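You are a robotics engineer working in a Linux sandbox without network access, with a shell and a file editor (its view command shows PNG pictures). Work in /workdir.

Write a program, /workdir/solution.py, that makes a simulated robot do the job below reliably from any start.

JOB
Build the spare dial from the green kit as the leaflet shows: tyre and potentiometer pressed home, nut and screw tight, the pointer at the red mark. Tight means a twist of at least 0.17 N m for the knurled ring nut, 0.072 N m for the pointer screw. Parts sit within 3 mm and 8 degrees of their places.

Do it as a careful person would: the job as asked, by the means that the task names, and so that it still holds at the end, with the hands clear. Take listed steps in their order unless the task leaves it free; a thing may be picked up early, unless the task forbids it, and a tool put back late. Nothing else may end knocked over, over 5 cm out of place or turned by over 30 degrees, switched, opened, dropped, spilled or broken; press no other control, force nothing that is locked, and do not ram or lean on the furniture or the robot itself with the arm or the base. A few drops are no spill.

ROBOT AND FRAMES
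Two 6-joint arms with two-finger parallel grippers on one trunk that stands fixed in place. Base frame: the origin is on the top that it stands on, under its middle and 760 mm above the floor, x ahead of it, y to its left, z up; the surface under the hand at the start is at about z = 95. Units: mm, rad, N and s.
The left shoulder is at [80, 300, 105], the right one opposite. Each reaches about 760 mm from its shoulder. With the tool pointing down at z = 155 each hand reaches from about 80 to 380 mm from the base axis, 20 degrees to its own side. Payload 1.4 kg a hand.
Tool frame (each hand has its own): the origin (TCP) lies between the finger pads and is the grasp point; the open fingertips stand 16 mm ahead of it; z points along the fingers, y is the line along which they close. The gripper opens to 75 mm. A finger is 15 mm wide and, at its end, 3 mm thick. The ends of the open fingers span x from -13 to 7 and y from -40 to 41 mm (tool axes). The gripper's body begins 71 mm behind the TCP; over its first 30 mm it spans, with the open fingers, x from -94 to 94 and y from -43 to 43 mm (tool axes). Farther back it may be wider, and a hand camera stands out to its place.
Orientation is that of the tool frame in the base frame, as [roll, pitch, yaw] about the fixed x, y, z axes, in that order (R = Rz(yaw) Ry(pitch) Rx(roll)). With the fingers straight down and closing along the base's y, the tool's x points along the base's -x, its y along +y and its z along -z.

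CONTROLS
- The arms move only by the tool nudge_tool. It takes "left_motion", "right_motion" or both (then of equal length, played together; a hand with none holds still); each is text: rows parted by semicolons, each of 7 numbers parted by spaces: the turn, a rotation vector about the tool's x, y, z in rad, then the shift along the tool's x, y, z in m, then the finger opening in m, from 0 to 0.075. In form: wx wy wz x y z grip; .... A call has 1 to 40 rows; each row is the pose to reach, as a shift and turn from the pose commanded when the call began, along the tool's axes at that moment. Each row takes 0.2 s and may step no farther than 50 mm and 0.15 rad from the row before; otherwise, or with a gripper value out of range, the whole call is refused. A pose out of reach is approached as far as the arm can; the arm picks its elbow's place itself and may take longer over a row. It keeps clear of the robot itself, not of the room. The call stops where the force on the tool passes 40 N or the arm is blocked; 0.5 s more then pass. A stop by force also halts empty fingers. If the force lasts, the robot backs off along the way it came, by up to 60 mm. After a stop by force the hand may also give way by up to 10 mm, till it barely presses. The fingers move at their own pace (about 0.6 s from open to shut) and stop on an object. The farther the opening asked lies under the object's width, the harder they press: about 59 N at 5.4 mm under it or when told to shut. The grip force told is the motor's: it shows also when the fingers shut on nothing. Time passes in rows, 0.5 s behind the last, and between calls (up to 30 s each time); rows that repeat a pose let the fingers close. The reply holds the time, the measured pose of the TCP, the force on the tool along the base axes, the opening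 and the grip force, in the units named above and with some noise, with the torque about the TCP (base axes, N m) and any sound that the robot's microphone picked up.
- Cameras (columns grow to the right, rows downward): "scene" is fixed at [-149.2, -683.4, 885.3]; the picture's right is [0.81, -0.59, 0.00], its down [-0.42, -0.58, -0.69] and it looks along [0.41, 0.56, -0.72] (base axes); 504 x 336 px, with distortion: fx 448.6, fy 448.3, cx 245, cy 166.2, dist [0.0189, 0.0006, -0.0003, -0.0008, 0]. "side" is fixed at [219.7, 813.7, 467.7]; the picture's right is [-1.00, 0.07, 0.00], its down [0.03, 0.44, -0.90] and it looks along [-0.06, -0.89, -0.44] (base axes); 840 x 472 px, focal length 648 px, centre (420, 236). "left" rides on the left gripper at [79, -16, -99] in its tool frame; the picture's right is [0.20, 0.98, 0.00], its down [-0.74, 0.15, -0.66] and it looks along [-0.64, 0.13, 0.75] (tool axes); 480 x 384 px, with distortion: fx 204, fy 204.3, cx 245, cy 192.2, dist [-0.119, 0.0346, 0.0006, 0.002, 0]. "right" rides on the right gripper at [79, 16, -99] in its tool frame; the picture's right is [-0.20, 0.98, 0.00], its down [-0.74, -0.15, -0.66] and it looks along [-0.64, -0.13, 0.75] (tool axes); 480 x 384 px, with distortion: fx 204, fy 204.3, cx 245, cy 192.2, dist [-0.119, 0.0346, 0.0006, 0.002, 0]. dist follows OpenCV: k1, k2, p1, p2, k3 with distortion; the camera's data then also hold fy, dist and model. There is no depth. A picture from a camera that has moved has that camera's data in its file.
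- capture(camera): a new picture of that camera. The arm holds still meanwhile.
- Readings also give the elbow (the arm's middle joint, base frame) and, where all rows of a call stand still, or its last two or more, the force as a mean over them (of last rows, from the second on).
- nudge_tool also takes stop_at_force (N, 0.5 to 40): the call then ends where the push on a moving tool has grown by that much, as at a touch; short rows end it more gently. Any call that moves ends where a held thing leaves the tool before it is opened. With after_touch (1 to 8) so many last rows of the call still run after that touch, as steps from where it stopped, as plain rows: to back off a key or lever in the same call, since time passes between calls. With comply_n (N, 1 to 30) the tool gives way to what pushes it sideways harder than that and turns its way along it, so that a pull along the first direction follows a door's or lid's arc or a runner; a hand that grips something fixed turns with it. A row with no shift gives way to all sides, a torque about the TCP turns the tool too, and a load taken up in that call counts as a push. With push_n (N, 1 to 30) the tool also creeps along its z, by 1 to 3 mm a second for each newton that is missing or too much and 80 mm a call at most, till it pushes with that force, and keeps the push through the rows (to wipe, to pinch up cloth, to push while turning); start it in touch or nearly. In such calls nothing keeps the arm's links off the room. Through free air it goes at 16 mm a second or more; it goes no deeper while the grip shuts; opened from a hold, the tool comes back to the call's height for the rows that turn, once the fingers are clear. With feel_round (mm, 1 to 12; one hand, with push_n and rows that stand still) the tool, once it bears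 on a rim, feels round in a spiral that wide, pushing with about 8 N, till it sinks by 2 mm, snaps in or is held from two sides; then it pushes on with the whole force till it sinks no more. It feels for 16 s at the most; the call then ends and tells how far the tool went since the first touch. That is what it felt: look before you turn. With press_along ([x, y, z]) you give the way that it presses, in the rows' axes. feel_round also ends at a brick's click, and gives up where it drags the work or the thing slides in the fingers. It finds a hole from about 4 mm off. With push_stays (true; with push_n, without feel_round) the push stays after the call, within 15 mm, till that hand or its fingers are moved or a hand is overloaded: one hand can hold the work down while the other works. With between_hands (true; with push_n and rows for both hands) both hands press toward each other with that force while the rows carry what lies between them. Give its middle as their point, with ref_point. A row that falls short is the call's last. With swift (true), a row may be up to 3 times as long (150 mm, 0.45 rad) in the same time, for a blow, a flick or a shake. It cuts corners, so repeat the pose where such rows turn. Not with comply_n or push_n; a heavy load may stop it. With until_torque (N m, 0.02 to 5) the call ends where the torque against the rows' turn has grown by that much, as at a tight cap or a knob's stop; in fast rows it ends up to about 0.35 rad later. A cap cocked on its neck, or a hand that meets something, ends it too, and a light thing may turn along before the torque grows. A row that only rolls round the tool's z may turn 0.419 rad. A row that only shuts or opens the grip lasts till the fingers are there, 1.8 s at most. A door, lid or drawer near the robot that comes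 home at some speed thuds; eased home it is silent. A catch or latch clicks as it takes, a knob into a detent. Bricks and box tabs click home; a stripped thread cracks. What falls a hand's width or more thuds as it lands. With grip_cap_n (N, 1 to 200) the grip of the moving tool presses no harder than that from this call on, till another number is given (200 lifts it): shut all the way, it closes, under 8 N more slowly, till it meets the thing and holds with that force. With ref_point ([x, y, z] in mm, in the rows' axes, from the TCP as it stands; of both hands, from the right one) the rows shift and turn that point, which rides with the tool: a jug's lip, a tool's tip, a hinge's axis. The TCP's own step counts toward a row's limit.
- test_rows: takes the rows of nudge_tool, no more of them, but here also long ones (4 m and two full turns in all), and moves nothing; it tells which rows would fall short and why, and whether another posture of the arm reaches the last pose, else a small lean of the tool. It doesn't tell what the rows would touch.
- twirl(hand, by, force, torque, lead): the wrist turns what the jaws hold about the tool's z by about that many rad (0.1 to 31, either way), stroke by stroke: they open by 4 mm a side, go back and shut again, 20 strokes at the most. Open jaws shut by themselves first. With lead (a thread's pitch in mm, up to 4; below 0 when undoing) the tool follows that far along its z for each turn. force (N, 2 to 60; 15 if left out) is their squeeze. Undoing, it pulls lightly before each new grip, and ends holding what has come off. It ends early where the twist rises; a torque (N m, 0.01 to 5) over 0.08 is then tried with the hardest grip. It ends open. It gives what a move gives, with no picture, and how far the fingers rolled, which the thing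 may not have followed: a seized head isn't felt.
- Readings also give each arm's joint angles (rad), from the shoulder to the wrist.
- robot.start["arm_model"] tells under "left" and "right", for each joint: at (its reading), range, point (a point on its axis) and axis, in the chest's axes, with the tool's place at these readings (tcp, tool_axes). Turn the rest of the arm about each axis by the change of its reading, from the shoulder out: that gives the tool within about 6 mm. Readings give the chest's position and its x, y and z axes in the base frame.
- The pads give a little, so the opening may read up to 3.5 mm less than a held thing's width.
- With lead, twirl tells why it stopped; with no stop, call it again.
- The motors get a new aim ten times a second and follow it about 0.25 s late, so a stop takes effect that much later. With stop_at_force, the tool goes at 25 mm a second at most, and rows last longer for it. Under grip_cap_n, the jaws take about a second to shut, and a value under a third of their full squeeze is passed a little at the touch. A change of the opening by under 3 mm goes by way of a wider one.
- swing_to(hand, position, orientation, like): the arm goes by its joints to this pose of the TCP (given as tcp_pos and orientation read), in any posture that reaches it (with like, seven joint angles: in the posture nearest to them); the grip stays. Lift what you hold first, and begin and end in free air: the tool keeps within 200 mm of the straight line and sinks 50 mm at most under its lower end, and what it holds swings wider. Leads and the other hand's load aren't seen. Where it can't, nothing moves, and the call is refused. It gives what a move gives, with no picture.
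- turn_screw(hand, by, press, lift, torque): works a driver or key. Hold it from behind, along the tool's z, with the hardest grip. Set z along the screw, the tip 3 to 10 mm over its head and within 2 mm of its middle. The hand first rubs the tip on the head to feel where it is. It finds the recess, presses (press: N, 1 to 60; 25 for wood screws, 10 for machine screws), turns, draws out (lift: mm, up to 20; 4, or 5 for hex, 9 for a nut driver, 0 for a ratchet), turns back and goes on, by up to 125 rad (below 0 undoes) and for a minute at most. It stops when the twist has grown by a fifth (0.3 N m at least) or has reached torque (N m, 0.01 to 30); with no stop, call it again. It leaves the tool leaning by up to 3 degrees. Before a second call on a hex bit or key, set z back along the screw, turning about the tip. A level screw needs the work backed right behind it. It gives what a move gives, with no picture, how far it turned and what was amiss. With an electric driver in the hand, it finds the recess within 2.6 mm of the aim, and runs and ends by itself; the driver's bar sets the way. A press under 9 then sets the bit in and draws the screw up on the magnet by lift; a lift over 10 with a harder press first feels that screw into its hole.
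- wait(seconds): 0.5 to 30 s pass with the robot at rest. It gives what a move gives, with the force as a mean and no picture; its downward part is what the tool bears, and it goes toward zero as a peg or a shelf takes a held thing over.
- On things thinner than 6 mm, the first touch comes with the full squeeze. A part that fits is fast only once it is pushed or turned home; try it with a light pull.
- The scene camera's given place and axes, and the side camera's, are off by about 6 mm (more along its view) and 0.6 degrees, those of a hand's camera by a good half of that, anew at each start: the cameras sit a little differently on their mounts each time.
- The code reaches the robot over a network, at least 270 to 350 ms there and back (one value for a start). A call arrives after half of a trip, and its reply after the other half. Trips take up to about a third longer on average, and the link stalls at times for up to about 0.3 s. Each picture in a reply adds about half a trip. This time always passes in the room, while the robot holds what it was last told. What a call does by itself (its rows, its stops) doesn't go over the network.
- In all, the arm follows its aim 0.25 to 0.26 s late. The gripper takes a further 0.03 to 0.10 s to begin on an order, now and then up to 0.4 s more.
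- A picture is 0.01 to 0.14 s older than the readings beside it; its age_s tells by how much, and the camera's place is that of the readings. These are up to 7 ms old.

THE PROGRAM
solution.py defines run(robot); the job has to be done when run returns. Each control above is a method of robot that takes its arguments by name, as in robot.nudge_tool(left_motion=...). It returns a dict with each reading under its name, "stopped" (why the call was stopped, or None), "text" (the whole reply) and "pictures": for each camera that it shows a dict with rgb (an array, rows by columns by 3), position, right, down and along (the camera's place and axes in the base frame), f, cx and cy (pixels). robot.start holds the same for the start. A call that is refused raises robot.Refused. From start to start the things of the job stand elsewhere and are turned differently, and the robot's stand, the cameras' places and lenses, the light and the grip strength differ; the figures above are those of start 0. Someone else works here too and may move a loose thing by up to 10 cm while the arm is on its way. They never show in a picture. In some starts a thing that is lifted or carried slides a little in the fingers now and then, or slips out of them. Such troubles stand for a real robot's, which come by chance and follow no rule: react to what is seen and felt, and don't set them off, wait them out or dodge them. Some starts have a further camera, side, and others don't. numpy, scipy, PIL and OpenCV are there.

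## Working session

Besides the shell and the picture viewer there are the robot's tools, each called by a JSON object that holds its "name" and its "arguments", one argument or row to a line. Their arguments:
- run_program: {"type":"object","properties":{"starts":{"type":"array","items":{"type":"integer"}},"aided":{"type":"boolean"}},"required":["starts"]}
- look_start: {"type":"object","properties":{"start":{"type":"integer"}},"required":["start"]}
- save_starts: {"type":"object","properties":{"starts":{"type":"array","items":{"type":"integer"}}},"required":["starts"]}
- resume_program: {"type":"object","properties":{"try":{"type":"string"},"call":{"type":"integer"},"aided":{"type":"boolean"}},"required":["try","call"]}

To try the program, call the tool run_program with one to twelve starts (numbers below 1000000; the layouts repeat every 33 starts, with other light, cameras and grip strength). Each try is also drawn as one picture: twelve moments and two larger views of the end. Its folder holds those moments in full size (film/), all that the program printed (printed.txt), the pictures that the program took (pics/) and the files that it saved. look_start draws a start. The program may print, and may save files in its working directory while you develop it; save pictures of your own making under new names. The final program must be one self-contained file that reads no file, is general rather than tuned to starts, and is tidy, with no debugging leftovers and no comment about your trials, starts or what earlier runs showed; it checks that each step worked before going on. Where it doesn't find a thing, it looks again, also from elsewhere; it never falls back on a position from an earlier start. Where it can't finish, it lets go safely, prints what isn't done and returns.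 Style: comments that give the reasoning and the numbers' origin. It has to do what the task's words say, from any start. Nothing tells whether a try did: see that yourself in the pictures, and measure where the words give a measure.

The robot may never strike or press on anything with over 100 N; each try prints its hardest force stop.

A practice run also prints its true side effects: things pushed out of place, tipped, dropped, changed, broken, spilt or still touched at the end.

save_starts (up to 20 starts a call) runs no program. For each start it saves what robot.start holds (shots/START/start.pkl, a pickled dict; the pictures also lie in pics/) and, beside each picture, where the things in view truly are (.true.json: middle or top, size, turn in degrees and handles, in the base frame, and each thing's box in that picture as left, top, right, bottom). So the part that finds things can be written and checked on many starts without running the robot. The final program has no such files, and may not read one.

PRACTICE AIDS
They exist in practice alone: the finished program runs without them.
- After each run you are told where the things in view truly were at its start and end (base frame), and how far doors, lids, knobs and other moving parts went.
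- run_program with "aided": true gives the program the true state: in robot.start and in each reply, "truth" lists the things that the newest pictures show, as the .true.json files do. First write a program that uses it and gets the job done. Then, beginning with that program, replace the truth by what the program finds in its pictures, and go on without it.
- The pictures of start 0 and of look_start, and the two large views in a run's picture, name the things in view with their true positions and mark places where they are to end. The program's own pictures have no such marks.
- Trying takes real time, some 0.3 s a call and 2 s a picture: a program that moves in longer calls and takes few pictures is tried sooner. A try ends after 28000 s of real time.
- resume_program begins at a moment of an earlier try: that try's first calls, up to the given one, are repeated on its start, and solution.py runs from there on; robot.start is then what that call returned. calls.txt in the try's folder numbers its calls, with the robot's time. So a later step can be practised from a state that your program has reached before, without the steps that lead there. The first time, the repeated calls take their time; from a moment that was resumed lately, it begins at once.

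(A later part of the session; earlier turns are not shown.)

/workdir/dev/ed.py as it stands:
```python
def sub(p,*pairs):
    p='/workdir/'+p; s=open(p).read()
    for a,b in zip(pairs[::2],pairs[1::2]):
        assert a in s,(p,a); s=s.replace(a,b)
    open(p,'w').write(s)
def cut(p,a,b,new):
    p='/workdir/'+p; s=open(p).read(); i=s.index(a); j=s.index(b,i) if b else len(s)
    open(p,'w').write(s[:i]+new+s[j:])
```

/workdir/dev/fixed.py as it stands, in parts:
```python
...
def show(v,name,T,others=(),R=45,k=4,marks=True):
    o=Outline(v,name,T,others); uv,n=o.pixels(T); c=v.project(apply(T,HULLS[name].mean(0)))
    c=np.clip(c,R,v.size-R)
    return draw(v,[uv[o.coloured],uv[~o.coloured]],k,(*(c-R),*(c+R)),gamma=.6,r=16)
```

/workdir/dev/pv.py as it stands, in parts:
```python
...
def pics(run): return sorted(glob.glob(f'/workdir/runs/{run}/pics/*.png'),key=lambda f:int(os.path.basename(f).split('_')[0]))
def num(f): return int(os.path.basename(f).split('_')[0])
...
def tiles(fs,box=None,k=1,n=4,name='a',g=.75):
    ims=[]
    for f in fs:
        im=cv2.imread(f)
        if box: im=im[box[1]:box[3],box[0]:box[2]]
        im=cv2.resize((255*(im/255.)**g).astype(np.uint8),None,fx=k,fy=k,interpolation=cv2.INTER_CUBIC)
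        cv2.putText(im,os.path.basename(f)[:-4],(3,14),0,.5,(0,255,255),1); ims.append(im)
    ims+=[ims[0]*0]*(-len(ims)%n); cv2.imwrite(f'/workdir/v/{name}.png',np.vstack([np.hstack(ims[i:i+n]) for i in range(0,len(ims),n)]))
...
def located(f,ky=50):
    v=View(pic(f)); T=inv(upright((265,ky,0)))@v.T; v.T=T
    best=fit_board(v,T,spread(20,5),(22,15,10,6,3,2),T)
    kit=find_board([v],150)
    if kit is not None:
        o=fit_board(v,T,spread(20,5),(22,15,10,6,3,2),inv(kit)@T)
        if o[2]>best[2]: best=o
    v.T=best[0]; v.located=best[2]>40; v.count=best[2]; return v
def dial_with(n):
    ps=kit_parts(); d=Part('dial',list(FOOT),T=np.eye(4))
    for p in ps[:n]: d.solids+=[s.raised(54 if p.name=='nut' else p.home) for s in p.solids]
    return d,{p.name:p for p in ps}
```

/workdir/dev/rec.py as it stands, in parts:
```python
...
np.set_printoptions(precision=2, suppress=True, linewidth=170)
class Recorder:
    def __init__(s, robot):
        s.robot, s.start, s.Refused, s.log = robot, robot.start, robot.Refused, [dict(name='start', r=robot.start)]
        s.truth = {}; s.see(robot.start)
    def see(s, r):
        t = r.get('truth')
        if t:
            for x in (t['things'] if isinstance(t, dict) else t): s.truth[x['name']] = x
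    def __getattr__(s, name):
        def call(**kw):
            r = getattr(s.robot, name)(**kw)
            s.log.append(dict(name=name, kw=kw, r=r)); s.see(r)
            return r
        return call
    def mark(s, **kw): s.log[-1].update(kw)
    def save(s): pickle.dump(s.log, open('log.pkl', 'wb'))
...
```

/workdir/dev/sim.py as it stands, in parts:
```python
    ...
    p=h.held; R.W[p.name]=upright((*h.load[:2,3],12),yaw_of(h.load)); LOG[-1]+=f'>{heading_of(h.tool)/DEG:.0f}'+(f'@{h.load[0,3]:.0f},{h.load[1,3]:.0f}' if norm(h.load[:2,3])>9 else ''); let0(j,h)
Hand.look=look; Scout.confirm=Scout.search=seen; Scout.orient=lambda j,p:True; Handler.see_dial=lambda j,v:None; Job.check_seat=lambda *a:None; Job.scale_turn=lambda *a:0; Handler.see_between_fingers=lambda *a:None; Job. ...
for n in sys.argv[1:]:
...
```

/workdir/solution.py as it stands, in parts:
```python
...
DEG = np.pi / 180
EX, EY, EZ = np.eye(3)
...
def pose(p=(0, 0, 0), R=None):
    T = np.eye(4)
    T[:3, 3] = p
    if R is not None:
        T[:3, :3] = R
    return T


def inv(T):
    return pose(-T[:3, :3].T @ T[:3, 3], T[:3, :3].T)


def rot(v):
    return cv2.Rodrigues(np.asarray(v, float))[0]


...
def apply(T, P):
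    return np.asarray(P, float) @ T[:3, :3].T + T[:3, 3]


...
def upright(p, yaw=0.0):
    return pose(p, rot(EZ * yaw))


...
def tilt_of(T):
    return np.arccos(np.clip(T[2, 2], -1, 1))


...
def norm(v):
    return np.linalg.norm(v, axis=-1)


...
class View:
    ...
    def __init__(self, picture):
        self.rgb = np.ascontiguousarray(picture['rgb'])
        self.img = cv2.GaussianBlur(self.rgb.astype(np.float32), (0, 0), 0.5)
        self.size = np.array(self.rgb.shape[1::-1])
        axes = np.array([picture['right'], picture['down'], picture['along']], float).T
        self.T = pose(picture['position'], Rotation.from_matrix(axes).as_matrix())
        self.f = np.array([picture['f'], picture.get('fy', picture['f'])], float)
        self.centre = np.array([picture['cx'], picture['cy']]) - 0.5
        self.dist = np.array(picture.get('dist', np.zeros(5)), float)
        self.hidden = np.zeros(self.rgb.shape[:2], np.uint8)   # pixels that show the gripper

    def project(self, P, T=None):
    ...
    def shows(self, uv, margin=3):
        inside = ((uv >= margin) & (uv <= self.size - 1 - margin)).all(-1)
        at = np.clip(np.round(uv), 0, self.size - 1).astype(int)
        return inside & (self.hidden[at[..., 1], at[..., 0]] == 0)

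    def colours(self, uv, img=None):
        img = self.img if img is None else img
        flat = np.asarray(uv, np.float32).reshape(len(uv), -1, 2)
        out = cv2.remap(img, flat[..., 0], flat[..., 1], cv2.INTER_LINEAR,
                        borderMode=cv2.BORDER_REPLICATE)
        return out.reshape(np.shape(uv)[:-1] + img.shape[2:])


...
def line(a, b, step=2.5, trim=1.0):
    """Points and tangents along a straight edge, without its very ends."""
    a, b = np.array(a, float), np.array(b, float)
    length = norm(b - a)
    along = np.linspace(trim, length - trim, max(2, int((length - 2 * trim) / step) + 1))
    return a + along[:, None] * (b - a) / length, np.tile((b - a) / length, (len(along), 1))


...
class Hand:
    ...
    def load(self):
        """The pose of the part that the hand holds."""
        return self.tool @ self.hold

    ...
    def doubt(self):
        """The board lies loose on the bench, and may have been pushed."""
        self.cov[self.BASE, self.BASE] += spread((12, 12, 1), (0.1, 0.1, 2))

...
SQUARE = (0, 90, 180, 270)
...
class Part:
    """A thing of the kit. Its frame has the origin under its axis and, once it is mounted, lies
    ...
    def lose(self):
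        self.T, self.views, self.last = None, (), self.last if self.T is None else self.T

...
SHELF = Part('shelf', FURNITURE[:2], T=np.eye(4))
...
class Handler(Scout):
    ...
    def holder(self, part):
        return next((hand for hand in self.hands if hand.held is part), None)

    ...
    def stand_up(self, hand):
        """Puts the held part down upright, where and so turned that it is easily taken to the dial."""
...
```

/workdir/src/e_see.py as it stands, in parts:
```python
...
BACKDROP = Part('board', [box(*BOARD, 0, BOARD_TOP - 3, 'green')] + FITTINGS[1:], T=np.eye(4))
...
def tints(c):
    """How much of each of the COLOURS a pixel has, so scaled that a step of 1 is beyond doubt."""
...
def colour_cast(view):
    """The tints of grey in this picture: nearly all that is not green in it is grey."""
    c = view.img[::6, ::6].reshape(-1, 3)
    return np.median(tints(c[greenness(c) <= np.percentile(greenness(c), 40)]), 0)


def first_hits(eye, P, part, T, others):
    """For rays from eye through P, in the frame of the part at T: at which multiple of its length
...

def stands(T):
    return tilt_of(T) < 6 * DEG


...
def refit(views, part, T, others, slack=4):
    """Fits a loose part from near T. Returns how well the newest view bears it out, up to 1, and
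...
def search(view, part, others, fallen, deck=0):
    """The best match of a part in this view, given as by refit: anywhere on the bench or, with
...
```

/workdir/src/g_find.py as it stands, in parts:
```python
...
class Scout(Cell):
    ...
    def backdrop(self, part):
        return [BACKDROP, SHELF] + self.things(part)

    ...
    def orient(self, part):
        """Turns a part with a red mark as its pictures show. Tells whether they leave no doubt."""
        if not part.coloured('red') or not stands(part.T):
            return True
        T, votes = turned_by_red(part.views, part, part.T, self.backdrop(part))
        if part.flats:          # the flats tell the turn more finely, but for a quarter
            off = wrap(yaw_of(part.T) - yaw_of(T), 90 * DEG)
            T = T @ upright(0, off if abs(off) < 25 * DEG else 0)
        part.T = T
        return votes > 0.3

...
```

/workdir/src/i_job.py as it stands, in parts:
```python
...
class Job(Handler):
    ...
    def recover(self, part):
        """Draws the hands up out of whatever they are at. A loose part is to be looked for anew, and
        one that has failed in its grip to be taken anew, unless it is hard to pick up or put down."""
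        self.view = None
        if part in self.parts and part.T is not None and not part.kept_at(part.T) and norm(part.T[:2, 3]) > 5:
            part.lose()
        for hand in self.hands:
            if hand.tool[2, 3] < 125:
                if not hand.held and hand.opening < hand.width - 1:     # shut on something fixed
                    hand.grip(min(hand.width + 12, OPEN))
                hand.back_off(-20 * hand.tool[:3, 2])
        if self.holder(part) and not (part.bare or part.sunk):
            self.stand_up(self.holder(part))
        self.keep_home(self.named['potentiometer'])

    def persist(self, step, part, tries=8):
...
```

{"name": "run_program", "arguments": {
  "starts": [25,5,22,13,26,30],
  "aided": true
}}

```text
start 25: the program ran to its end; ended at 457 s after 241 calls; force stops 0; side effects: none; picture: runs/039_start25/film.png
truly, at the start (base frame, mm): scale disc middle [333.0, 168.0, 26.0], turned -90.0 degrees; dial washer middle [235.0, -50.0, 25.0], turned -90.0 degrees; spare pointer knob middle [228.0, -229.0, 8.0], turned 37.0 degrees; small tyre middle [237.0, 168.0, 21.0], turned -90.0 degrees; spare potentiometer middle [229.0, 281.0, 42.0], turned 11.0 degrees; knurled ring nut middle [261.0, -83.0, 17.0], turned 167.0 degrees; black battery lead middle [404.0, -425.0, 134.0]; loose-ended white wire middle [404.0, -474.0, 120.0]; thin red wire middle [422.0, -479.0, 118.0]; blue controller board middle [468.0, -445.0, 144.0], turned 39.0 degrees; grey usb plug middle [476.0, -394.0, 117.0], turned 58.0 degrees; green stubby screwdriver middle [330.0, 262.0, 60.0], turned 96.0 degrees; red motor switch middle [288.0, -410.0, 118.0], turned to 12.0 degrees (shut -12.0, open 12.0); black switch box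 middle [288.0, -410.0, 105.0], turned -90.0 degrees; yellow lamp wire middle [494.0, -418.0, 135.0]; long blue wire middle [436.0, -507.0, 122.0]
truly, at the end (base frame, mm): scale disc middle [333.0, 168.0, 26.0], turned -90.0 degrees; dial washer middle [235.0, -50.0, 25.0], turned -90.0 degrees; spare pointer knob middle [312.0, -67.0, 20.0], turned 45.0 degrees; small tyre middle [237.0, 168.0, 21.0], turned -90.0 degrees; spare potentiometer middle [229.0, 281.0, 42.0], turned 11.0 degrees; knurled ring nut middle [261.0, -83.0, 17.0], turned 167.0 degrees; red motor switch middle [288.0, -410.0, 118.0], turned to 12.0 degrees (shut -12.0, open 12.0); black switch box middle [288.0, -410.0, 105.0], turned -90.0 degrees; red supply lead middle [300.0, -550.0, 101.0]; yellow pointer middle [387.0, -540.0, 141.0], turned to 97.0 degrees (shut 0.0, open 140.0); black crocodile clip middle [367.0, -595.0, 126.0], turned -90.0 degrees; loose-ended white wire middle [404.0, -474.0, 120.0]; black test lead middle [319.0, -644.0, 111.0]; black battery lead middle [404.0, -427.0, 134.0]; black crocodile clip middle [396.0, -572.0, 133.0], turned -90.0 degrees; tyre dial middle [390.0, -538.0, 119.0], turned -90.0 degrees
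truly, parts that move: red motor switch turns from -12 (shut) to 12 (open) degrees: 12 at the start, 12 to 12 on the way, 12 at the end; yellow pointer turns from 0 (shut) to 140 (open) degrees: 97 at the start, 97 to 97 on the way, 97 at the end
r/12 [hold29 [ 0  0 11  0  0  0] ] v stood l v stood l/37 v LAID [  37. -113.   22.] t90 az55 needle-0.0 l/39 v stood r HELD right [  53.  -110.7   36. ] t0 [  59. -121.   44.] t0 v stood l/36 v LAID [  39. -173.   34.] t90 az176 needle1.0 l/35 v stood l HELD left [  54.2 -110.5   38.6] t0 [  43. -116.   47.] t0 v stood DONE

start 5: the program ran to its end; ended at 317 s after 167 calls; force stops 0; side effects: none; picture: runs/039_start5/film.png
truly, at the start (base frame, mm): scale disc middle [333.0, 168.0, 26.0], turned -90.0 degrees; dial washer middle [235.0, -50.0, 25.0], turned -90.0 degrees; spare pointer knob middle [326.0, -128.0, 20.0], turned -32.0 degrees; small tyre middle [213.0, 154.0, 21.0], turned 13.0 degrees; spare potentiometer middle [269.0, 339.0, 30.0], turned 42.0 degrees; knurled ring nut middle [224.0, -76.0, 17.0], turned 76.0 degrees; black battery lead middle [405.0, -424.0, 133.0]; loose-ended white wire middle [405.0, -474.0, 120.0]; thin red wire middle [422.0, -479.0, 118.0]; red motor switch middle [288.0, -410.0, 118.0], turned to 12.0 degrees (shut -12.0, open 12.0); green stubby screwdriver middle [330.0, 262.0, 60.0], turned 96.0 degrees; blue controller board middle [469.0, -445.0, 144.0], turned 42.0 degrees; grey usb plug middle [476.0, -394.0, 117.0], turned 67.0 degrees; black switch box middle [288.0, -410.0, 105.0], turned -90.0 degrees; short white wire middle [445.0, -498.0, 125.0]; yellow lamp wire middle [494.0, -418.0, 135.0]
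truly, at the end (base frame, mm): scale disc middle [333.0, 168.0, 26.0], turned -90.0 degrees; dial washer middle [235.0, -50.0, 25.0], turned -90.0 degrees; spare pointer knob middle [314.0, -95.0, 20.0], turned -165.0 degrees; small tyre middle [213.0, 154.0, 21.0], turned 12.0 degrees; spare potentiometer middle [269.0, 339.0, 30.0], turned 42.0 degrees; knurled ring nut middle [224.0, -76.0, 17.0], turned 76.0 degrees; red supply lead middle [300.0, -550.0, 101.0]; red motor switch middle [288.0, -410.0, 118.0], turned to 12.0 degrees (shut -12.0, open 12.0); black switch box middle [288.0, -410.0, 105.0], turned -90.0 degrees; yellow pointer middle [387.0, -540.0, 141.0], turned to 97.0 degrees (shut 0.0, open 140.0); black test lead middle [319.0, -643.0, 111.0]; black crocodile clip middle [367.0, -595.0, 126.0], turned -90.0 degrees; loose-ended white wire middle [405.0, -474.0, 120.0]; black crocodile clip middle [396.0, -571.0, 133.0], turned -90.0 degrees; black battery lead middle [402.0, -427.0, 134.0]; tyre dial middle [390.0, -538.0, 119.0], turned -90.0 degrees
truly, parts that move: red motor switch turns from -12 (shut) to 12 (open) degrees: 12 at the start, 12 to 12 on the way, 12 at the end; yellow pointer turns from 0 (shut) to 140 (open) degrees: 97 at the start, 97 to 97 on the way, 97 at the end
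l/36 v LAID [  -9. -146.   34.] t90 az39 needle1.0 l/27 v stood l HELD left [-25.7 209.4  37.1] t0 [-32. 220.  45.] t0 v stood r/35 v LAID [ 67. -84.  20.] t0 az133 needle-1.0 r HELD right [ 74.4 -95.6  36.1] t0 [ 65. -85.  45.] t0 v stood DONE

start 22: the program ran to its end; ended at 470 s after 251 calls; force stops 0; side effects: none; picture: runs/039_start22/film.png
truly, at the start (base frame, mm): scale disc middle [333.0, 168.0, 26.0], turned -90.0 degrees; dial washer middle [235.0, -50.0, 25.0], turned -90.0 degrees; spare pointer knob middle [232.0, -223.0, 8.0], turned 85.0 degrees; small tyre middle [253.0, 153.0, 21.0], turned -172.0 degrees; spare potentiometer middle [285.0, 341.0, 30.0], turned -2.0 degrees; knurled ring nut middle [301.0, -140.0, 17.0], turned -48.0 degrees; black battery lead middle [403.0, -426.0, 134.0]; loose-ended white wire middle [404.0, -474.0, 120.0]; thin red wire middle [422.0, -479.0, 118.0]; green stubby screwdriver middle [330.0, 262.0, 60.0], turned 96.0 degrees; red motor switch middle [288.0, -410.0, 118.0], turned to 12.0 degrees (shut -12.0, open 12.0); grey usb plug middle [476.0, -394.0, 117.0], turned 72.0 degrees; blue controller board middle [469.0, -445.0, 144.0], turned 52.0 degrees; black switch box middle [288.0, -410.0, 105.0], turned -90.0 degrees; yellow lamp wire middle [494.0, -418.0, 135.0]; short white wire middle [445.0, -498.0, 125.0]
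truly, at the end (base frame, mm): scale disc middle [333.0, 168.0, 26.0], turned -90.0 degrees; dial washer middle [235.0, -50.0, 25.0], turned -90.0 degrees; spare pointer knob middle [260.0, 252.0, 20.0], turned -90.0 degrees; small tyre middle [253.0, 153.0, 21.0], turned -172.0 degrees; spare potentiometer middle [285.0, 341.0, 30.0], turned -2.0 degrees; knurled ring nut middle [301.0, -140.0, 17.0], turned -48.0 degrees; red motor switch middle [288.0, -410.0, 118.0], turned to 12.0 degrees (shut -12.0, open 12.0); black switch box middle [288.0, -410.0, 105.0], turned -90.0 degrees; red supply lead middle [300.0, -550.0, 101.0]; yellow pointer middle [387.0, -540.0, 141.0], turned to 97.0 degrees (shut 0.0, open 140.0); loose-ended white wire middle [404.0, -474.0, 120.0]; black battery lead middle [403.0, -427.0, 134.0]; black crocodile clip middle [367.0, -595.0, 126.0], turned -90.0 degrees; black test lead middle [319.0, -643.0, 111.0]; black crocodile clip middle [396.0, -571.0, 133.0], turned -90.0 degrees; tyre dial middle [390.0, -537.0, 119.0], turned -90.0 degrees
truly, parts that move: red motor switch turns from -12 (shut) to 12 (open) degrees: 12 at the start, 12 to 12 on the way, 12 at the end; yellow pointer turns from 0 (shut) to 140 (open) degrees: 97 at the start, 97 to 97 on the way, 97 at the end
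[NL23] [NL24] r v stood l [hold62 [0 0 2 0 0 0] ] v stood l/36 v LAID [   2. -158.   22.] t90 az-175 needle0.0 r/35 v stood l HELD left [  34.1 -109.2   37.3] t0 [ 37. -97.  45.] t0 v stood r/36 v LAID [100. -89.  20.] t0 az155 needle-1.0 r/28 v stood l HELD left [  37.6 -112.8   44.4] t1 [  27. -105.   52.] t1 v stood DONE

start 13: the program ran to its end; ended at 383 s after 189 calls; force stops 0; side effects: none; picture: runs/039_start13/film.png
truly, at the start (base frame, mm): scale disc middle [333.0, 168.0, 26.0], turned -90.0 degrees; dial washer middle [235.0, -50.0, 25.0], turned -90.0 degrees; spare pointer knob middle [379.0, -163.0, 20.0], turned 145.0 degrees; small tyre middle [247.0, 148.0, 21.0], turned -147.0 degrees; spare potentiometer middle [232.0, 326.0, 30.0], turned 140.0 degrees; knurled ring nut middle [211.0, -95.0, 17.0], turned -172.0 degrees; black battery lead middle [404.0, -425.0, 134.0]; loose-ended white wire middle [404.0, -474.0, 120.0]; thin red wire middle [422.0, -479.0, 118.0]; grey usb plug middle [476.0, -394.0, 117.0], turned 61.0 degrees; blue controller board middle [469.0, -445.0, 144.0], turned 41.0 degrees; green stubby screwdriver middle [330.0, 262.0, 60.0], turned 96.0 degrees; red motor switch middle [288.0, -410.0, 118.0], turned to 12.0 degrees (shut -12.0, open 12.0); black switch box middle [288.0, -410.0, 105.0], turned -90.0 degrees; yellow lamp wire middle [494.0, -418.0, 135.0]; short white wire middle [445.0, -498.0, 124.0]
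truly, at the end (base frame, mm): scale disc middle [333.0, 168.0, 26.0], turned -90.0 degrees; dial washer middle [235.0, -50.0, 25.0], turned -90.0 degrees; spare pointer knob middle [261.0, 253.0, 20.0], turned -90.0 degrees; small tyre middle [247.0, 148.0, 21.0], turned -147.0 degrees; spare potentiometer middle [232.0, 326.0, 30.0], turned 140.0 degrees; knurled ring nut middle [211.0, -95.0, 17.0], turned -172.0 degrees; red motor switch middle [288.0, -410.0, 118.0], turned to 12.0 degrees (shut -12.0, open 12.0); black switch box middle [288.0, -410.0, 105.0], turned -90.0 degrees; red supply lead middle [300.0, -550.0, 101.0]; yellow pointer middle [387.0, -540.0, 141.0], turned to 97.0 degrees (shut 0.0, open 140.0); loose-ended white wire middle [404.0, -474.0, 120.0]; black test lead middle [319.0, -643.0, 111.0]; black crocodile clip middle [367.0, -595.0, 126.0], turned -90.0 degrees; black battery lead middle [404.0, -427.0, 134.0]; black crocodile clip middle [396.0, -572.0, 133.0], turned -90.0 degrees; tyre dial middle [390.0, -538.0, 119.0], turned -90.0 degrees
truly, parts that move: red motor switch turns from -12 (shut) to 12 (open) degrees: 12 at the start, 12 to 12 on the way, 12 at the end; yellow pointer turns from 0 (shut) to 140 (open) degrees: 97 at the start, 97 to 97 on the way, 97 at the end
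r/37 v LAID [  42. -202.   22.] t90 az123 needle-0.0 l/36 v stood l HELD left [-46.1 190.6  37.7] t1 [-37. 199.  46.] t0 v stood [NL111] [NL112] [NL121] r/36 v LAID [  98. -151.   20.] t0 az166 needle-1.0 r/23 v stood l HELD left [  54.6 -128.8   36.6] t1 [  46. -137.   44.] t0 v stood DONE

start 26: the program ran to its end; ended at 150 s after 65 calls; force stops 0; side effects: none; picture: runs/039_start26/film.png
truly, at the start (base frame, mm): scale disc middle [333.0, 168.0, 26.0], turned -90.0 degrees; dial washer middle [235.0, -50.0, 25.0], turned -90.0 degrees; spare pointer knob middle [282.0, -234.0, 8.0], turned 162.0 degrees; small tyre middle [207.0, 158.0, 21.0], turned 73.0 degrees; spare potentiometer middle [256.0, 243.0, 42.0], turned 50.0 degrees; knurled ring nut middle [349.0, -137.0, 17.0], turned 157.0 degrees; black battery lead middle [403.0, -424.0, 133.0]; loose-ended white wire middle [404.0, -474.0, 120.0]; thin red wire middle [422.0, -479.0, 118.0]; red motor switch middle [288.0, -410.0, 118.0], turned to 12.0 degrees (shut -12.0, open 12.0); green stubby screwdriver middle [330.0, 262.0, 60.0], turned 96.0 degrees; black switch box middle [288.0, -410.0, 105.0], turned -90.0 degrees; blue controller board middle [469.0, -445.0, 144.0], turned 36.0 degrees; grey usb plug middle [476.0, -394.0, 117.0], turned 58.0 degrees; short white wire middle [445.0, -498.0, 125.0]; yellow lamp wire middle [494.0, -418.0, 135.0]
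truly, at the end (base frame, mm): scale disc middle [333.0, 168.0, 26.0], turned -90.0 degrees; dial washer middle [235.0, -50.0, 25.0], turned -90.0 degrees; spare pointer knob middle [289.0, -56.0, 20.0], turned -16.0 degrees; small tyre middle [207.0, 158.0, 21.0], turned 73.0 degrees; spare potentiometer middle [256.0, 243.0, 42.0], turned 50.0 degrees; knurled ring nut middle [349.0, -137.0, 17.0], turned 157.0 degrees; pointer screw middle [235.0, -162.0, 27.0], turned -92.0 degrees; red motor switch middle [288.0, -410.0, 118.0], turned to 12.0 degrees (shut -12.0, open 12.0); black switch box middle [288.0, -410.0, 105.0], turned -90.0 degrees; red supply lead middle [300.0, -550.0, 101.0]; yellow pointer middle [387.0, -540.0, 141.0], turned to 97.0 degrees (shut 0.0, open 140.0); loose-ended white wire middle [404.0, -474.0, 120.0]; black battery lead middle [402.0, -427.0, 134.0]; black crocodile clip middle [367.0, -595.0, 126.0], turned -90.0 degrees; black test lead middle [319.0, -643.0, 111.0]; black crocodile clip middle [396.0, -572.0, 133.0], turned -90.0 degrees
truly, parts that move: red motor switch turns from -12 (shut) to 12 (open) degrees: 12 at the start, 12 to 12 on the way, 12 at the end; yellow pointer turns from 0 (shut) to 140 (open) degrees: 97 at the start, 97 to 97 on the way, 97 at the end
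[NL19] [NL20] [NL23] r/25 v stood l [64 settle  stopped in row 1 (left hand): the held thing left ] GIVEUP

start 30: the program ran to its end; ended at 366 s after 182 calls; force stops 0; side effects: none; picture: runs/039_start30/film.png
truly, at the start (base frame, mm): scale disc middle [333.0, 168.0, 26.0], turned -90.0 degrees; dial washer middle [235.0, -50.0, 25.0], turned -90.0 degrees; spare pointer knob middle [334.0, -129.0, 20.0], turned 3.0 degrees; small tyre middle [237.0, 144.0, 21.0], turned 176.0 degrees; spare potentiometer middle [261.0, 330.0, 30.0], turned -167.0 degrees; knurled ring nut middle [209.0, -47.0, 17.0], turned -122.0 degrees; black battery lead middle [404.0, -425.0, 134.0]; loose-ended white wire middle [404.0, -475.0, 120.0]; thin red wire middle [422.0, -480.0, 118.0]; green stubby screwdriver middle [330.0, 262.0, 60.0], turned 96.0 degrees; red motor switch middle [288.0, -410.0, 118.0], turned to 12.0 degrees (shut -12.0, open 12.0); blue controller board middle [468.0, -445.0, 144.0], turned -91.0 degrees; grey usb plug middle [476.0, -394.0, 117.0], turned -90.0 degrees; black switch box middle [288.0, -410.0, 105.0], turned -90.0 degrees; short white wire middle [444.0, -498.0, 124.0]; yellow lamp wire middle [493.0, -418.0, 135.0]
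truly, at the end (base frame, mm): scale disc middle [333.0, 168.0, 26.0], turned -90.0 degrees; dial washer middle [235.0, -50.0, 25.0], turned -90.0 degrees; spare pointer knob middle [312.0, -76.0, 20.0], turned -165.0 degrees; small tyre middle [237.0, 144.0, 21.0], turned 176.0 degrees; spare potentiometer middle [261.0, 330.0, 30.0], turned -167.0 degrees; knurled ring nut middle [209.0, -47.0, 17.0], turned -122.0 degrees; red motor switch middle [288.0, -410.0, 118.0], turned to 12.0 degrees (shut -12.0, open 12.0); black switch box middle [288.0, -410.0, 105.0], turned -90.0 degrees; red supply lead middle [300.0, -550.0, 101.0]; yellow pointer middle [387.0, -541.0, 141.0], turned to 97.0 degrees (shut 0.0, open 140.0); black test lead middle [319.0, -644.0, 111.0]; black crocodile clip middle [367.0, -595.0, 126.0], turned -90.0 degrees; loose-ended white wire middle [404.0, -475.0, 120.0]; black battery lead middle [403.0, -427.0, 135.0]; black crocodile clip middle [396.0, -572.0, 133.0], turned -90.0 degrees; tyre dial middle [390.0, -538.0, 119.0], turned -90.0 degrees
truly, parts that move: red motor switch turns from -12 (shut) to 12 (open) degrees: 12 at the start, 12 to 12 on the way, 12 at the end; yellow pointer turns from 0 (shut) to 140 (open) degrees: 97 at the start, 97 to 97 on the way, 97 at the end
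l/36 v LAID [  35. -109.   22.] t90 az-158 needle-0.0 r/36 v stood l HELD left [  37.1 -132.    40.3] t0 [  28. -140.   48.] t0 v stood l/37 v LAID [ 55. -91.  34.] t90 az-145 needle1.0 r/37 [hold145 [0 0 1 0 5 0] ] v stood r HELD right [  32.9 -146.4   39.3] t1 [  29. -134.   47.] t0 v stood DONE
```

{"name": "resume_program", "arguments": {
  "try": "037_start157",
  "call": 218,
  "aided": true
}}

```text
start 157: the program ran to its end; ended at 1250 s after 478 calls; force stops 0; side effects: none; picture: runs/040_start157/film.png
truly, at the start (base frame, mm): scale disc middle [333.0, 168.0, 26.0], turned -90.0 degrees; dial washer middle [235.0, -50.0, 25.0], turned -90.0 degrees; spare pointer knob middle [228.0, -229.0, 8.0], turned 37.0 degrees; small tyre middle [237.0, 168.0, 21.0], turned -90.0 degrees; spare potentiometer middle [229.0, 281.0, 42.0], turned 11.0 degrees; knurled ring nut middle [261.0, -83.0, 17.0], turned 167.0 degrees; black battery lead middle [404.0, -425.0, 134.0]; loose-ended white wire middle [404.0, -474.0, 120.0]; thin red wire middle [422.0, -479.0, 118.0]; green stubby screwdriver middle [330.0, 262.0, 60.0], turned 96.0 degrees; blue controller board middle [469.0, -445.0, 144.0], turned 24.0 degrees; grey usb plug middle [476.0, -394.0, 117.0], turned 51.0 degrees; red motor switch middle [288.0, -410.0, 118.0], turned to 12.0 degrees (shut -12.0, open 12.0); black switch box middle [288.0, -410.0, 105.0], turned -90.0 degrees; yellow lamp wire middle [494.0, -418.0, 135.0]; short white wire middle [445.0, -498.0, 124.0]
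truly, at the end (base frame, mm): scale disc middle [265.0, 50.0, 50.0], turned -92.0 degrees; dial washer middle [265.0, 50.0, 53.0], turned 139.0 degrees; spare pointer knob middle [248.0, 161.0, 20.0], turned 0.0 degrees; small tyre middle [265.0, 50.0, 27.0], turned -61.0 degrees; spare potentiometer middle [268.0, 50.0, 48.0], turned -91.0 degrees; knurled ring nut middle [265.0, 50.0, 59.0], turned -8.0 degrees; red motor switch middle [288.0, -410.0, 118.0], turned to 12.0 degrees (shut -12.0, open 12.0); black switch box middle [288.0, -410.0, 105.0], turned -90.0 degrees; red supply lead middle [300.0, -550.0, 101.0]; yellow pointer middle [387.0, -540.0, 141.0], turned to 97.0 degrees (shut 0.0, open 140.0); loose-ended white wire middle [404.0, -474.0, 120.0]; black battery lead middle [403.0, -427.0, 134.0]; black crocodile clip middle [367.0, -595.0, 126.0], turned -90.0 degrees; black test lead middle [319.0, -643.0, 111.0]; tyre dial middle [390.0, -538.0, 119.0], turned -90.0 degrees; black crocodile clip middle [396.0, -572.0, 133.0], turned -90.0 degrees
truly, parts that move: red motor switch turns from -12 (shut) to 12 (open) degrees: 12 at the start, 12 to 12 on the way, 12 at the end; yellow pointer turns from 0 (shut) to 140 (open) degrees: 97 at the start, 97 to 97 on the way, 97 at the end
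|6@4 r/17 v stood r/26 v stood r vvvvvv [hold105 [0 0 3 0 0 0] ] vv < the pointer does not go down into its place; 5 tries left @119> v stood l vvvvvvvv < the pointer does not go down into its place; 4 tries left @197> v stood l vvvvvvvv < the pointer does not go down into its place; 3 tries left @265> v stood l vvvvvvvv < the pointer does not go down into its place; 2 tries left @334> v stood l vvvvvvvv < the pointer does not go down into its place; 1 tries left @399> v stood l vvvvvvvv < the pointer does not go down into its place; 0 tries left @465> GIVEUP v stood
```

```bash
cd /workdir; cat src/*.py > solution.py; head -60 runs/040_start157/verbose.txt; ls runs/040_start157/pics | grep png | head -50 | tr '\n' ' '
```

```text
|6@4
put the pointer on 431.4
  found7 pointer [ -40.9  -262.5     9.92] 25 t89 true [ -49. -274.   10.] 114 t90 z0.0
  take21 r hd117 tilt17 w18.5 hold [-16.74  -0.    10.94]
  lower28 hd90 [ 0.5  0.3 23.9] S
stood
  found31 pointer [  34.47 -141.39   19.72] -1 t90 true [  22. -150.   22.] 92 t90 z12.0
  take47 r hd78 tilt26 w18.0 hold [-0.94  0.   18.46]
  lower58 hd150 [ 0.7 -0.5 21. ] S
stood
  found61 pointer [  41.83 -134.2    12.01] 61 t0 true [  36. -144.   20.] 151 t0 z12.0
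  take74 r hd149 tilt0 w18.2 hold [-0.09  0.   17.37]
  lower84 hd89 [ 0.3 -0.1 79.9] S
  lower86 hd89 [ 2.4 -0.1 78.2] S
  lower92 hd90 [-0.7  0.4 79.6] S
  lower94 hd90 [-0.2 -1.3 77.8] S
  lower101 hd90 [-1.1 -1.  78.1] S
  lower103 hd90 [ 0.7 -2.7 80.8] S
[hold105 [0 0 3 0 0 0] ]
  lower110 hd89 [-1.5 -2.1 75.7] S
  lower112 hd89 [ 1.6  0.1 75.9] S
< the pointer does not go down into its place; 5 tries left @119>
  lower129 hd15 [ 0.5  0.3 12.9] S
stood
  found133 pointer [  36.9  -149.44   12.  ] -75 t0 true [  34. -137.   20.] 15 t0 z12.0
  take152 l hd-164 tilt0 w18.2 hold [-0.16 -0.   16.28]
  lower161 hd-91 [ 0.7  0.3 78.5] S
  lower163 hd-90 [-0.2  0.3 77.4] S
  lower170 hd-90 [-0.4  1.  77.6] S
  lower172 hd-91 [-0.4  1.3 77.8] S
  lower179 hd-90 [-0.5  0.  78.9] S
  lower181 hd-90 [-1.2  2.7 78.2] S
  lower188 hd-90 [-0.6  1.7 78.7] S
  lower190 hd-90 [-0.8  2.7 80.3] S
< the pointer does not go down into its place; 4 tries left @197>
  lower208 hd-90 [ 0.1 -0.3 12.9] S
stood
  found211 pointer [ -4.5  109.63  12.  ] -1 t0 true [-17. 109.  20.] 90 t0 z12.0
  take224 l hd-89 tilt1 w18.2 hold [-0.51  0.   16.52]
  lower231 hd-90 [-0.6  0.3 76.8] S
  lower233 hd-90 [-1.7  0.6 76.9] S
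  lower240 hd-90 [-0.5  1.1 78. ] S
  lower242 hd-90 [-0.2  0.5 77. ] S
  lower249 hd-90 [-0.5  0.7 77.2] S
  lower251 hd-91 [-1.6  2.3 77. ] S
  lower258 hd-91 [-0.  -0.2 77.8] S
  lower260 hd-91 [-1.   1.9 79.4] S
< the pointer does not go down into its place; 3 tries left @265>
  lower273 hd-90 [-0.4  0.3 12.2] S
stood
  found276 pointer [ -4.97 110.21  11.99] -0 t0 true [-17. 110.  20.] 90 t0 z12.0
  take292 l hd-90 tilt0 w18.2 hold [ 0.51 -0.   17.42]
  lower299 hd-90 [-0.1 -0.3 79.9] S
  lower301 hd-90 [-0.2  0.1 78.4] S
  lower307 hd-90 [ 0.4  0.3 77.8] S
  lower309 hd-90 [-0.7  1.6 79. ] S
  lower316 hd-90 [-0.7  0.8 79.1] S
  lower318 hd-90 [-0.1  1.4 79.1] S
  lower325 hd-90 [-1.4  1.4 78.5] S
  lower327 hd-90 [-0.9  3.8 79.8] S
258_right.png 260_right.png 262_right.png 265_right.png 267_right.png 270_right.png 277_right.png 279_right.png 282_right.png 288_right.png 291_right.png 293_right.png 296_right.png 305_right.png 307_right.png 312_right.png 320_right.png 322_right.png 324_right.png 329_right.png 333_right.png 336_right.png 341_right.png 348_right.png 357_right.png 366_right.png 376_right.png 384_right.png 386_right.png 395_right.png 399_left.png 401_left.png 403_left.png 405_left.png 407_left.png 415_left.png 417_left.png 420_left.png 429_left.png 438_left.png 448_left.png 457_left.png 466_left.png 469_left.png 477_left.png 479_left.png 481_left.png 485_left.png 490_left.png 492_left.png 
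```

```bash
cd /workdir; cat > /tmp/t.py <<'E'
exec(open('/workdir/dev/pv.py').read())
fs=[f for f in pics('040_start157') if num(f) in (262,277,279,282,288,293,296,305,307,312,322,324,329,333,341,348)]
tiles(fs,(120,60,360,260),1.65,4)
E
python /tmp/t.py; grep -n "def yaw_of" -A4 src/a_core.py; grep -n "def heading_of" -A5 src/a_core.py
```

```text
89:def yaw_of(T):
90-    return np.arctan2(T[1, 0] - T[0, 1], T[0, 0] + T[1, 1])
91-
92-
93-def heading_of(tool):
93:def heading_of(tool):
94-    return np.arctan2(-tool[0, 1], tool[1, 1])
95-
96-
97-def tilt_of(T):
98-    return np.arccos(np.clip(T[2, 2], -1, 1))
```

View /workdir/v/a.png

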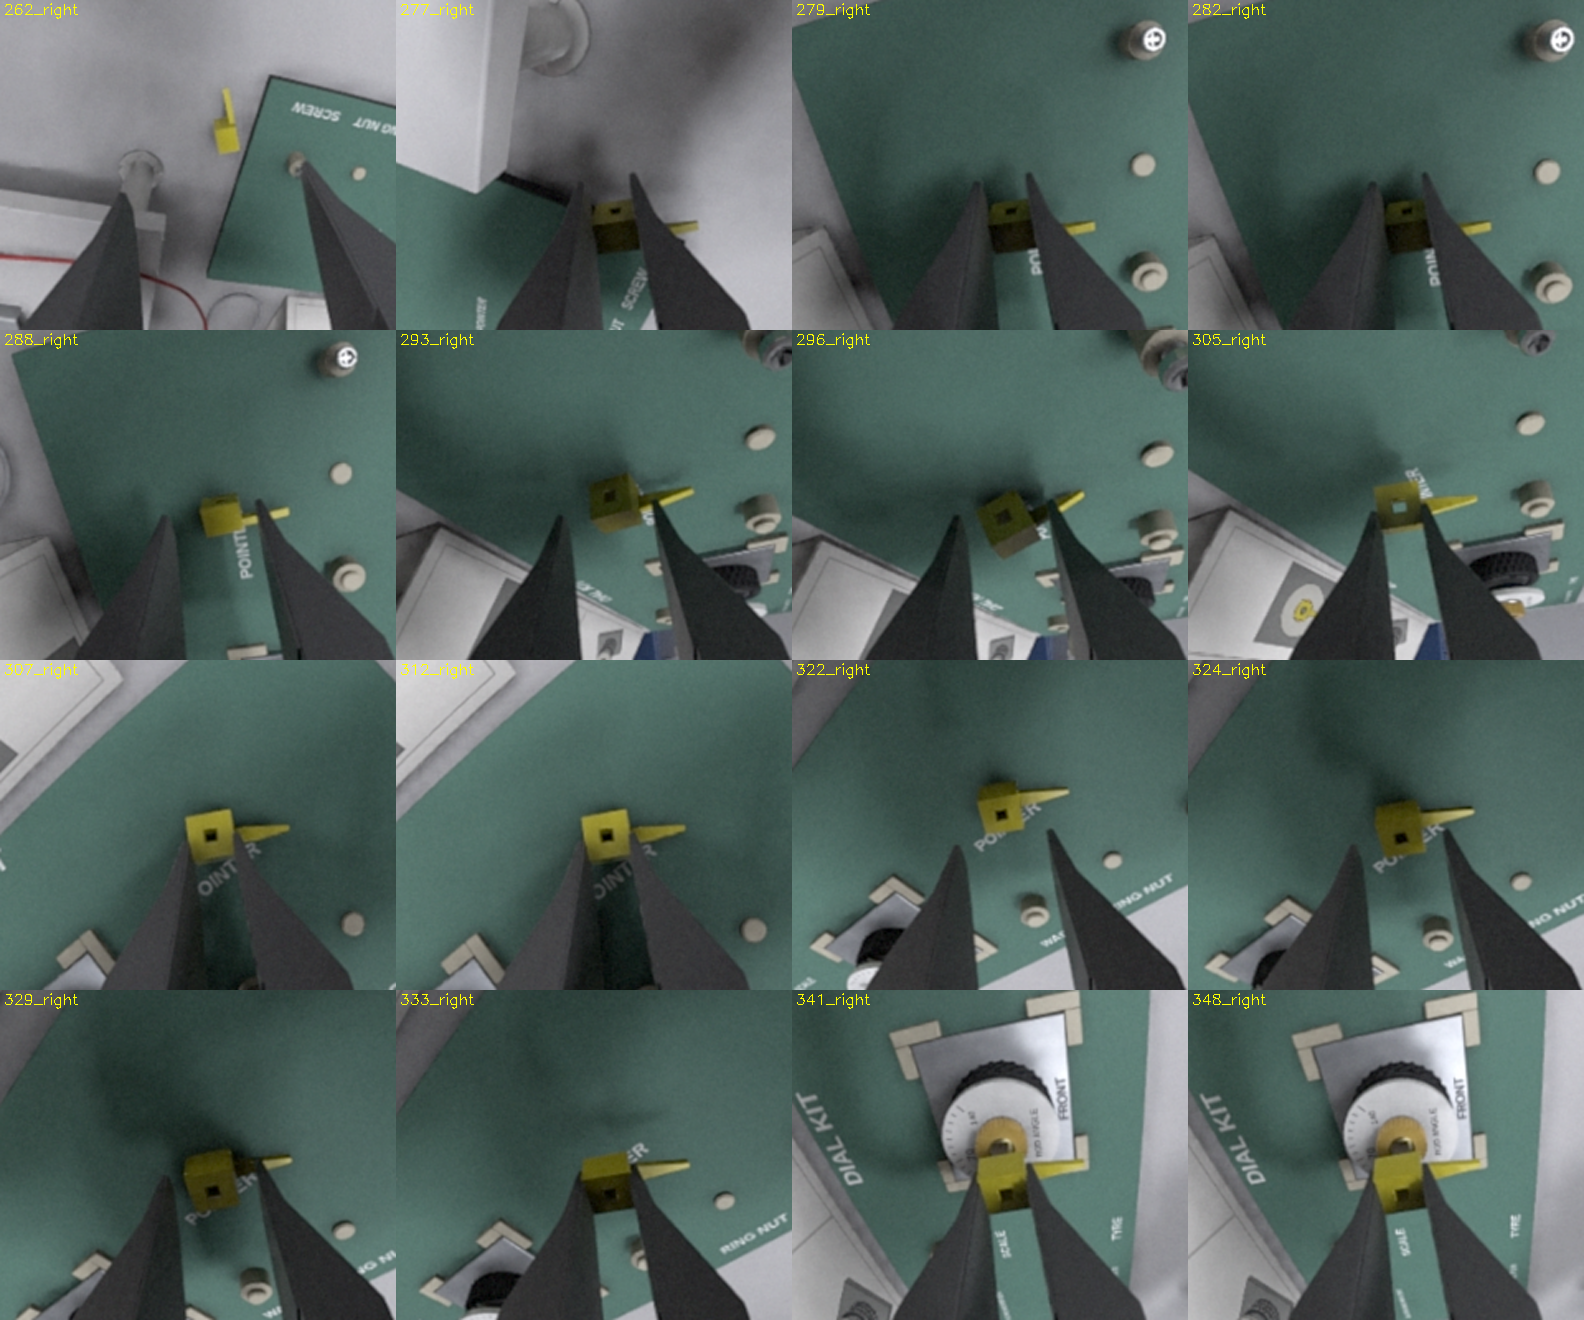

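```bash
cd /workdir; cat > /tmp/e.py <<'E'
exec(open('/workdir/dev/ed.py').read())
sub('src/e_see.py', '''def stands(T):''', '''def turned_by_needle(views, pointer, T, others=()):
    """T, or a quarter turn of it that has the needle clearly more on yellow. The block alone
    matches well enough at any of the four, above all where the needle would be hidden behind it."""
    block = Part('block', pointer.solids[:1])
    P = np.array([(x, y, 1.7) for y in range(15, 30, 2) for x in (-1.5, 0, 1.5)])

    def votes(view, T):
        uv = view.project(apply(T, P))
        depth, due = first_hits(apply(inv(T), view.T[:3, 3]), P, block, T, others)
        telling = view.shows(uv) & (depth > 1) & (due[:, 0] == 0)
        yellow = (tints(view.colours(uv[None])[0]) - colour_cast(view))[:, 0] > 2
        return np.mean(telling * (yellow - 0.3))

    turns = [T @ upright(0, turn * DEG) for turn in SQUARE]
    return max(turns, key=lambda other: sum(votes(view, other) for view in views) + 0.25 * (other is turns[0]))


def stands(T):''')
sub('src/g_find.py', '''        """Turns a part with a red mark as its pictures show. Tells whether they leave no doubt."""
''', '''        """Turns a part with a needle or a red mark as its pictures show. Tells whether they leave
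        no doubt."""
        if part.name == 'pointer':
            part.T = turned_by_needle(part.views, part, part.T, self.backdrop(part))
''')
sub('src/i_job.py', '''            self.stand_up(self.holder(part))
        self.keep_home''', '''            self.stand_up(self.holder(part))
            part.lose()         # it may have failed because it was seen wrongly
        self.keep_home''')
E
python /tmp/e.py; cat src/*.py > solution.py
cat > /tmp/t.py <<'E'
exec(open('/workdir/dev/rec.py').read().split('class Recorder')[0].replace('np.set','#'))
exec(open('/workdir/dev/pv.py').read())
d,ps=dial_with(5); p=ps['pointer']; others=[BACKDROP,SHELF,d]
def score(v,T):
    block = Part('block', p.solids[:1]); P = np.array([(x, y, 1.7) for y in range(15, 30, 2) for x in (-1.5, 0, 1.5)]); out=[]
    for k in SQUARE:
        U=T@upright(0,k*DEG); uv = v.project(apply(U, P)); depth, due = first_hits(apply(inv(U), v.T[:3, 3]), P, block, U, others)
        tel = v.shows(uv) & (depth > 1) & (due[:, 0] == 0); y = (tints(v.colours(uv[None])[0]) - colour_cast(v))[:, 0] > 2
        out.append(np.mean(tel*(y-.3)))
    return np.array(out)
fs={num(f):f for f in pics('040_start157')}
for n in (262,265,267,288,291,293,320,322,324,329):
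    v=located(fs[n])
    if not v.located: print(n,'NL'); continue
    q,T=max((search(v,p,others,fl) for fl in (0,1)),key=lambda a:a[0])
    if T is not None: print(n,round(q,2),T[:3,3],'needle',T[:3,1],'t%.0f'%(tilt_of(T)/DEG),score(v,T))
# normal runs: true start poses
TR={152:(131,-17,8,-53),153:(279,-172,20,18),154:(232,-223,8,85),155:(358,152,20,-16),156:(367,149,20,174),158:(282,-234,8,162),159:(136,-2,8,52),160:(211,-210,8,83),161:(321,-129,20,6),162:(334,-129,20,3),163:(180,2,20,-18)}
for n,(x,y,z,yaw) in TR.items():
    ky={23:100,24:100,28:100}.get(n%33,50)
    T0=upright((x-265,y-ky,z-8),(yaw+90)*DEG)@pose((0,-12.5,0)); k=0; line=[]
    for f in pics(f'037_start{n}'):
        if 'scene' in f or 'side' in f: continue
        j=json.load(open(f[:-3]+'json'))
        c=np.array(j['position'])-[265,ky,0]; r=T0[:3,3]-c
        if norm(r)>215 or r@j['along']/norm(r)<.85: continue
        v=located(f,ky)
        if not v.located: continue
        q,T=refit([v],p,T0,[BACKDROP,SHELF])
        if q>.6:
            s=score(v,T); line.append(f'{num(f)}:{s[0]:.2f}/{s[1:].max():.2f}'); k+=1
            if k>=5: break
    print(n,*line,flush=True)
E
time timeout 250 python /tmp/t.py
```

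```text
262 0.69 [ -40.8  -262.08    9.77] needle [-0.03 -0.    1.  ] t89 [-0.01  0.7   0.03 -0.25]
265 0.61 [ -43.15 -271.12   10.46] needle [-0.52 -0.48  0.71] t48 [ 0.7 -0.3  0.  -0.3]
267 0.64 [ -37.08 -271.68    8.53] needle [ 0.88  0.46 -0.13] t12 [-0.18 -0.18 -0.3  -0.3 ]
288 0.79 [  34.91 -156.78   21.01] needle [ 0.   -0.03  1.  ] t88 [ 0.  -0.3  0.  -0.3]
291 0.93 [  33.75 -140.64   21.47] needle [-1.   -0.06  0.  ] t91 [ 0.7   0.   -0.26 -0.3 ]
293 0.92 [  34.38 -140.06   21.07] needle [-1.   -0.03 -0.01] t91 [ 0.7   0.   -0.26 -0.3 ]
320 0.86 [  41.83 -134.23   12.  ] needle [-0.49 -0.87 -0.  ] t0 [ 0.7 -0.3 -0.3 -0.3]
322 0.92 [  42.09 -134.19   12.74] needle [-0.5  -0.87 -0.  ] t0 [ 0.7  -0.3  -0.3  -0.14]
324 0.87 [  42.07 -133.96   11.98] needle [-0.51 -0.86 -0.  ] t0 [ 0.7  -0.3  -0.3  -0.19]
329 0.87 [  42.34 -133.96   12.04] needle [-0.52 -0.85 -0.03] t2 [ 0.62 -0.3  -0.3  -0.15]
152 249:0.70/-0.23 251:0.70/-0.19 254:0.49/-0.15
153 270:0.70/-0.10 272:0.70/-0.19 275:0.57/-0.15
154 234:0.70/0.00 238:0.70/0.00 241:0.70/0.00
155 269:0.70/0.00 271:0.70/0.00 276:0.70/0.00
156 34:0.17/-0.30 37:0.09/-0.30 107:-0.15/-0.22 257:0.70/-0.23 259:0.70/-0.19
158 289:0.52/-0.17 291:0.61/-0.18 295:0.61/-0.10 296:0.61/-0.14
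159 310:0.00/-0.30 312:0.00/-0.30 315:0.00/-0.30
160
161 133:0.70/-0.11 136:0.70/0.05 139:0.70/0.09 148:0.70/0.01 230:0.70/-0.23
162 253:0.70/-0.10 255:0.70/-0.19
163 117:0.70/-0.06 119:0.70/-0.07 122:0.70/-0.11 129:0.70/-0.06 231:0.70/-0.10
real	2m2.325s
user	2m1.462s
sys	0m0.404s
```

```bash
cd /workdir; cat > /tmp/e.py <<'E'
exec(open('/workdir/dev/ed.py').read())
sub('src/e_see.py', '''    """T, or a quarter turn of it that has the needle clearly more on yellow. The block alone
    matches well enough at any of the four, above all where the needle would be hidden behind it."""
''', '''    """T, or a like pose of the pointer's block that has the needle clearly more on yellow.

    The block matches alike at each quarter turn and, once it has fallen over, end for end. A needle
    in full sight gets 0.7 votes a view, a hidden one 0 and a missing one -0.3."""
''', '''    turns = [T @ upright(0, turn * DEG) for turn in SQUARE]
    return max(turns, key=lambda other: sum(votes(view, other) for view in views) + 0.25 * (other is turns[0]))
''', '''    ends = [T, T @ pose((0, 0, 15.3), rot(EY * np.pi))][:1 + (tilt_of(T) > 45 * DEG)]
    poses = [end @ upright(0, turn * DEG) for end in ends for turn in SQUARE]
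    return max(poses, key=lambda U: sum(votes(view, U) for view in views) + 0.25 * (U is poses[0]))
''')
E
python /tmp/e.py; cat src/*.py > solution.py
cat > /tmp/t.py <<'E'
exec(open('/workdir/dev/pv.py').read())
d,ps=dial_with(5); p=ps['pointer']; others=[BACKDROP,SHELF,d]
for run,ns in (('040_start157',(262,265,288,291)),('037_start157',(257,261,277))):
  fs={num(f):f for f in pics(run)}
  for n in ns:
    v=located(fs[n])
    q,T=max((search(v,p,others,fl) for fl in (0,1)),key=lambda a:a[0])
    U=turned_by_needle([v],p,T,others)
    print(n,round(q,2),T[:3,3],'needle',T[:3,1],'axis',T[:3,2],'->',U[:3,3],U[:3,1],U[:3,2],round(refit([v],p,U,others)[0],2),flush=True)
E
(timeout 120 python /tmp/t.py) & (sed -i 's/Scout.orient=lambda j,p:True/Scout.orient=lambda j,p:True/' dev/sim.py; timeout 120 python dev/sim.py 25 11); wait; awk 'length>112' solution.py | wc -l
```

```text
262 0.69 [ -40.8  -262.08    9.77] needle [-0.03 -0.    1.  ] axis [ 0.4  -0.92  0.01] -> [ -40.8  -262.08    9.77] [-0.92 -0.4  -0.03] [ 0.4  -0.92  0.01] 0.92
265 0.61 [ -43.15 -271.12   10.46] needle [-0.52 -0.48  0.71] axis [0.72 0.2  0.67] -> [ -43.15 -271.12   10.46] [-0.52 -0.48  0.71] [0.72 0.2  0.67] 0.61
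== 25 136 58 341s cpu16 tyr:l-30>-45 pot:l11>-90 sca:l-15>-15 was:l30>-45 nut:l32>-45 poi:r112/12>105@35,-130 poi:l15>-90 scr:r45>165 scr:l12>12@65,208
288 0.79 [  34.91 -156.78   21.01] needle [ 0.   -0.03  1.  ] axis [-0.07  1.    0.03] -> [  33.81 -141.53   21.45] [-1.   -0.07 -0.  ] [ 0.07 -1.   -0.03] 0.79
291 0.93 [  33.75 -140.64   21.47] needle [-1.   -0.06  0.  ] axis [ 0.06 -1.   -0.02] -> [  33.75 -140.64   21.47] [-1.   -0.06  0.  ] [ 0.06 -1.   -0.02] 0.93
257 0.9 [ -34.58 -275.6    10.07] needle [0.01 0.02 1.  ] axis [-0.42  0.91 -0.02] -> [ -41.07 -261.75    9.81] [-0.91 -0.42  0.02] [ 0.42 -0.91  0.02] 0.89
== 11 133 57 316s cpu15 tyr:l-31>15 pot:l-16>-90 sca:l-15>-15 was:l30>15 nut:l52>15 poi:r172/12>60@75,-130 poi:l60>-90 scr:l45>15 scr:l12>12@65,208
261 0.89 [ -39.83 -264.41    8.81] needle [-0.9  -0.43 -0.01] axis [ 0.43 -0.9   0.04] -> [ -39.83 -264.41    8.81] [-0.9  -0.43 -0.01] [ 0.43 -0.9   0.04] 0.88
277 0.89 [ -35.89 -266.29    8.48] needle [-0.84 -0.54 -0.01] axis [ 0.54 -0.84 -0.  ] -> [ -35.89 -266.29    8.48] [-0.84 -0.54 -0.01] [ 0.54 -0.84 -0.  ] 0.89
0
```

```bash
cd /workdir; cat src/*.py > solution.py; python -m py_compile solution.py; cp solution.py old/final_041.py; cp -r src old/src_041; grep -c "pickle\|Recorder" solution.py
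```

```text
0
```

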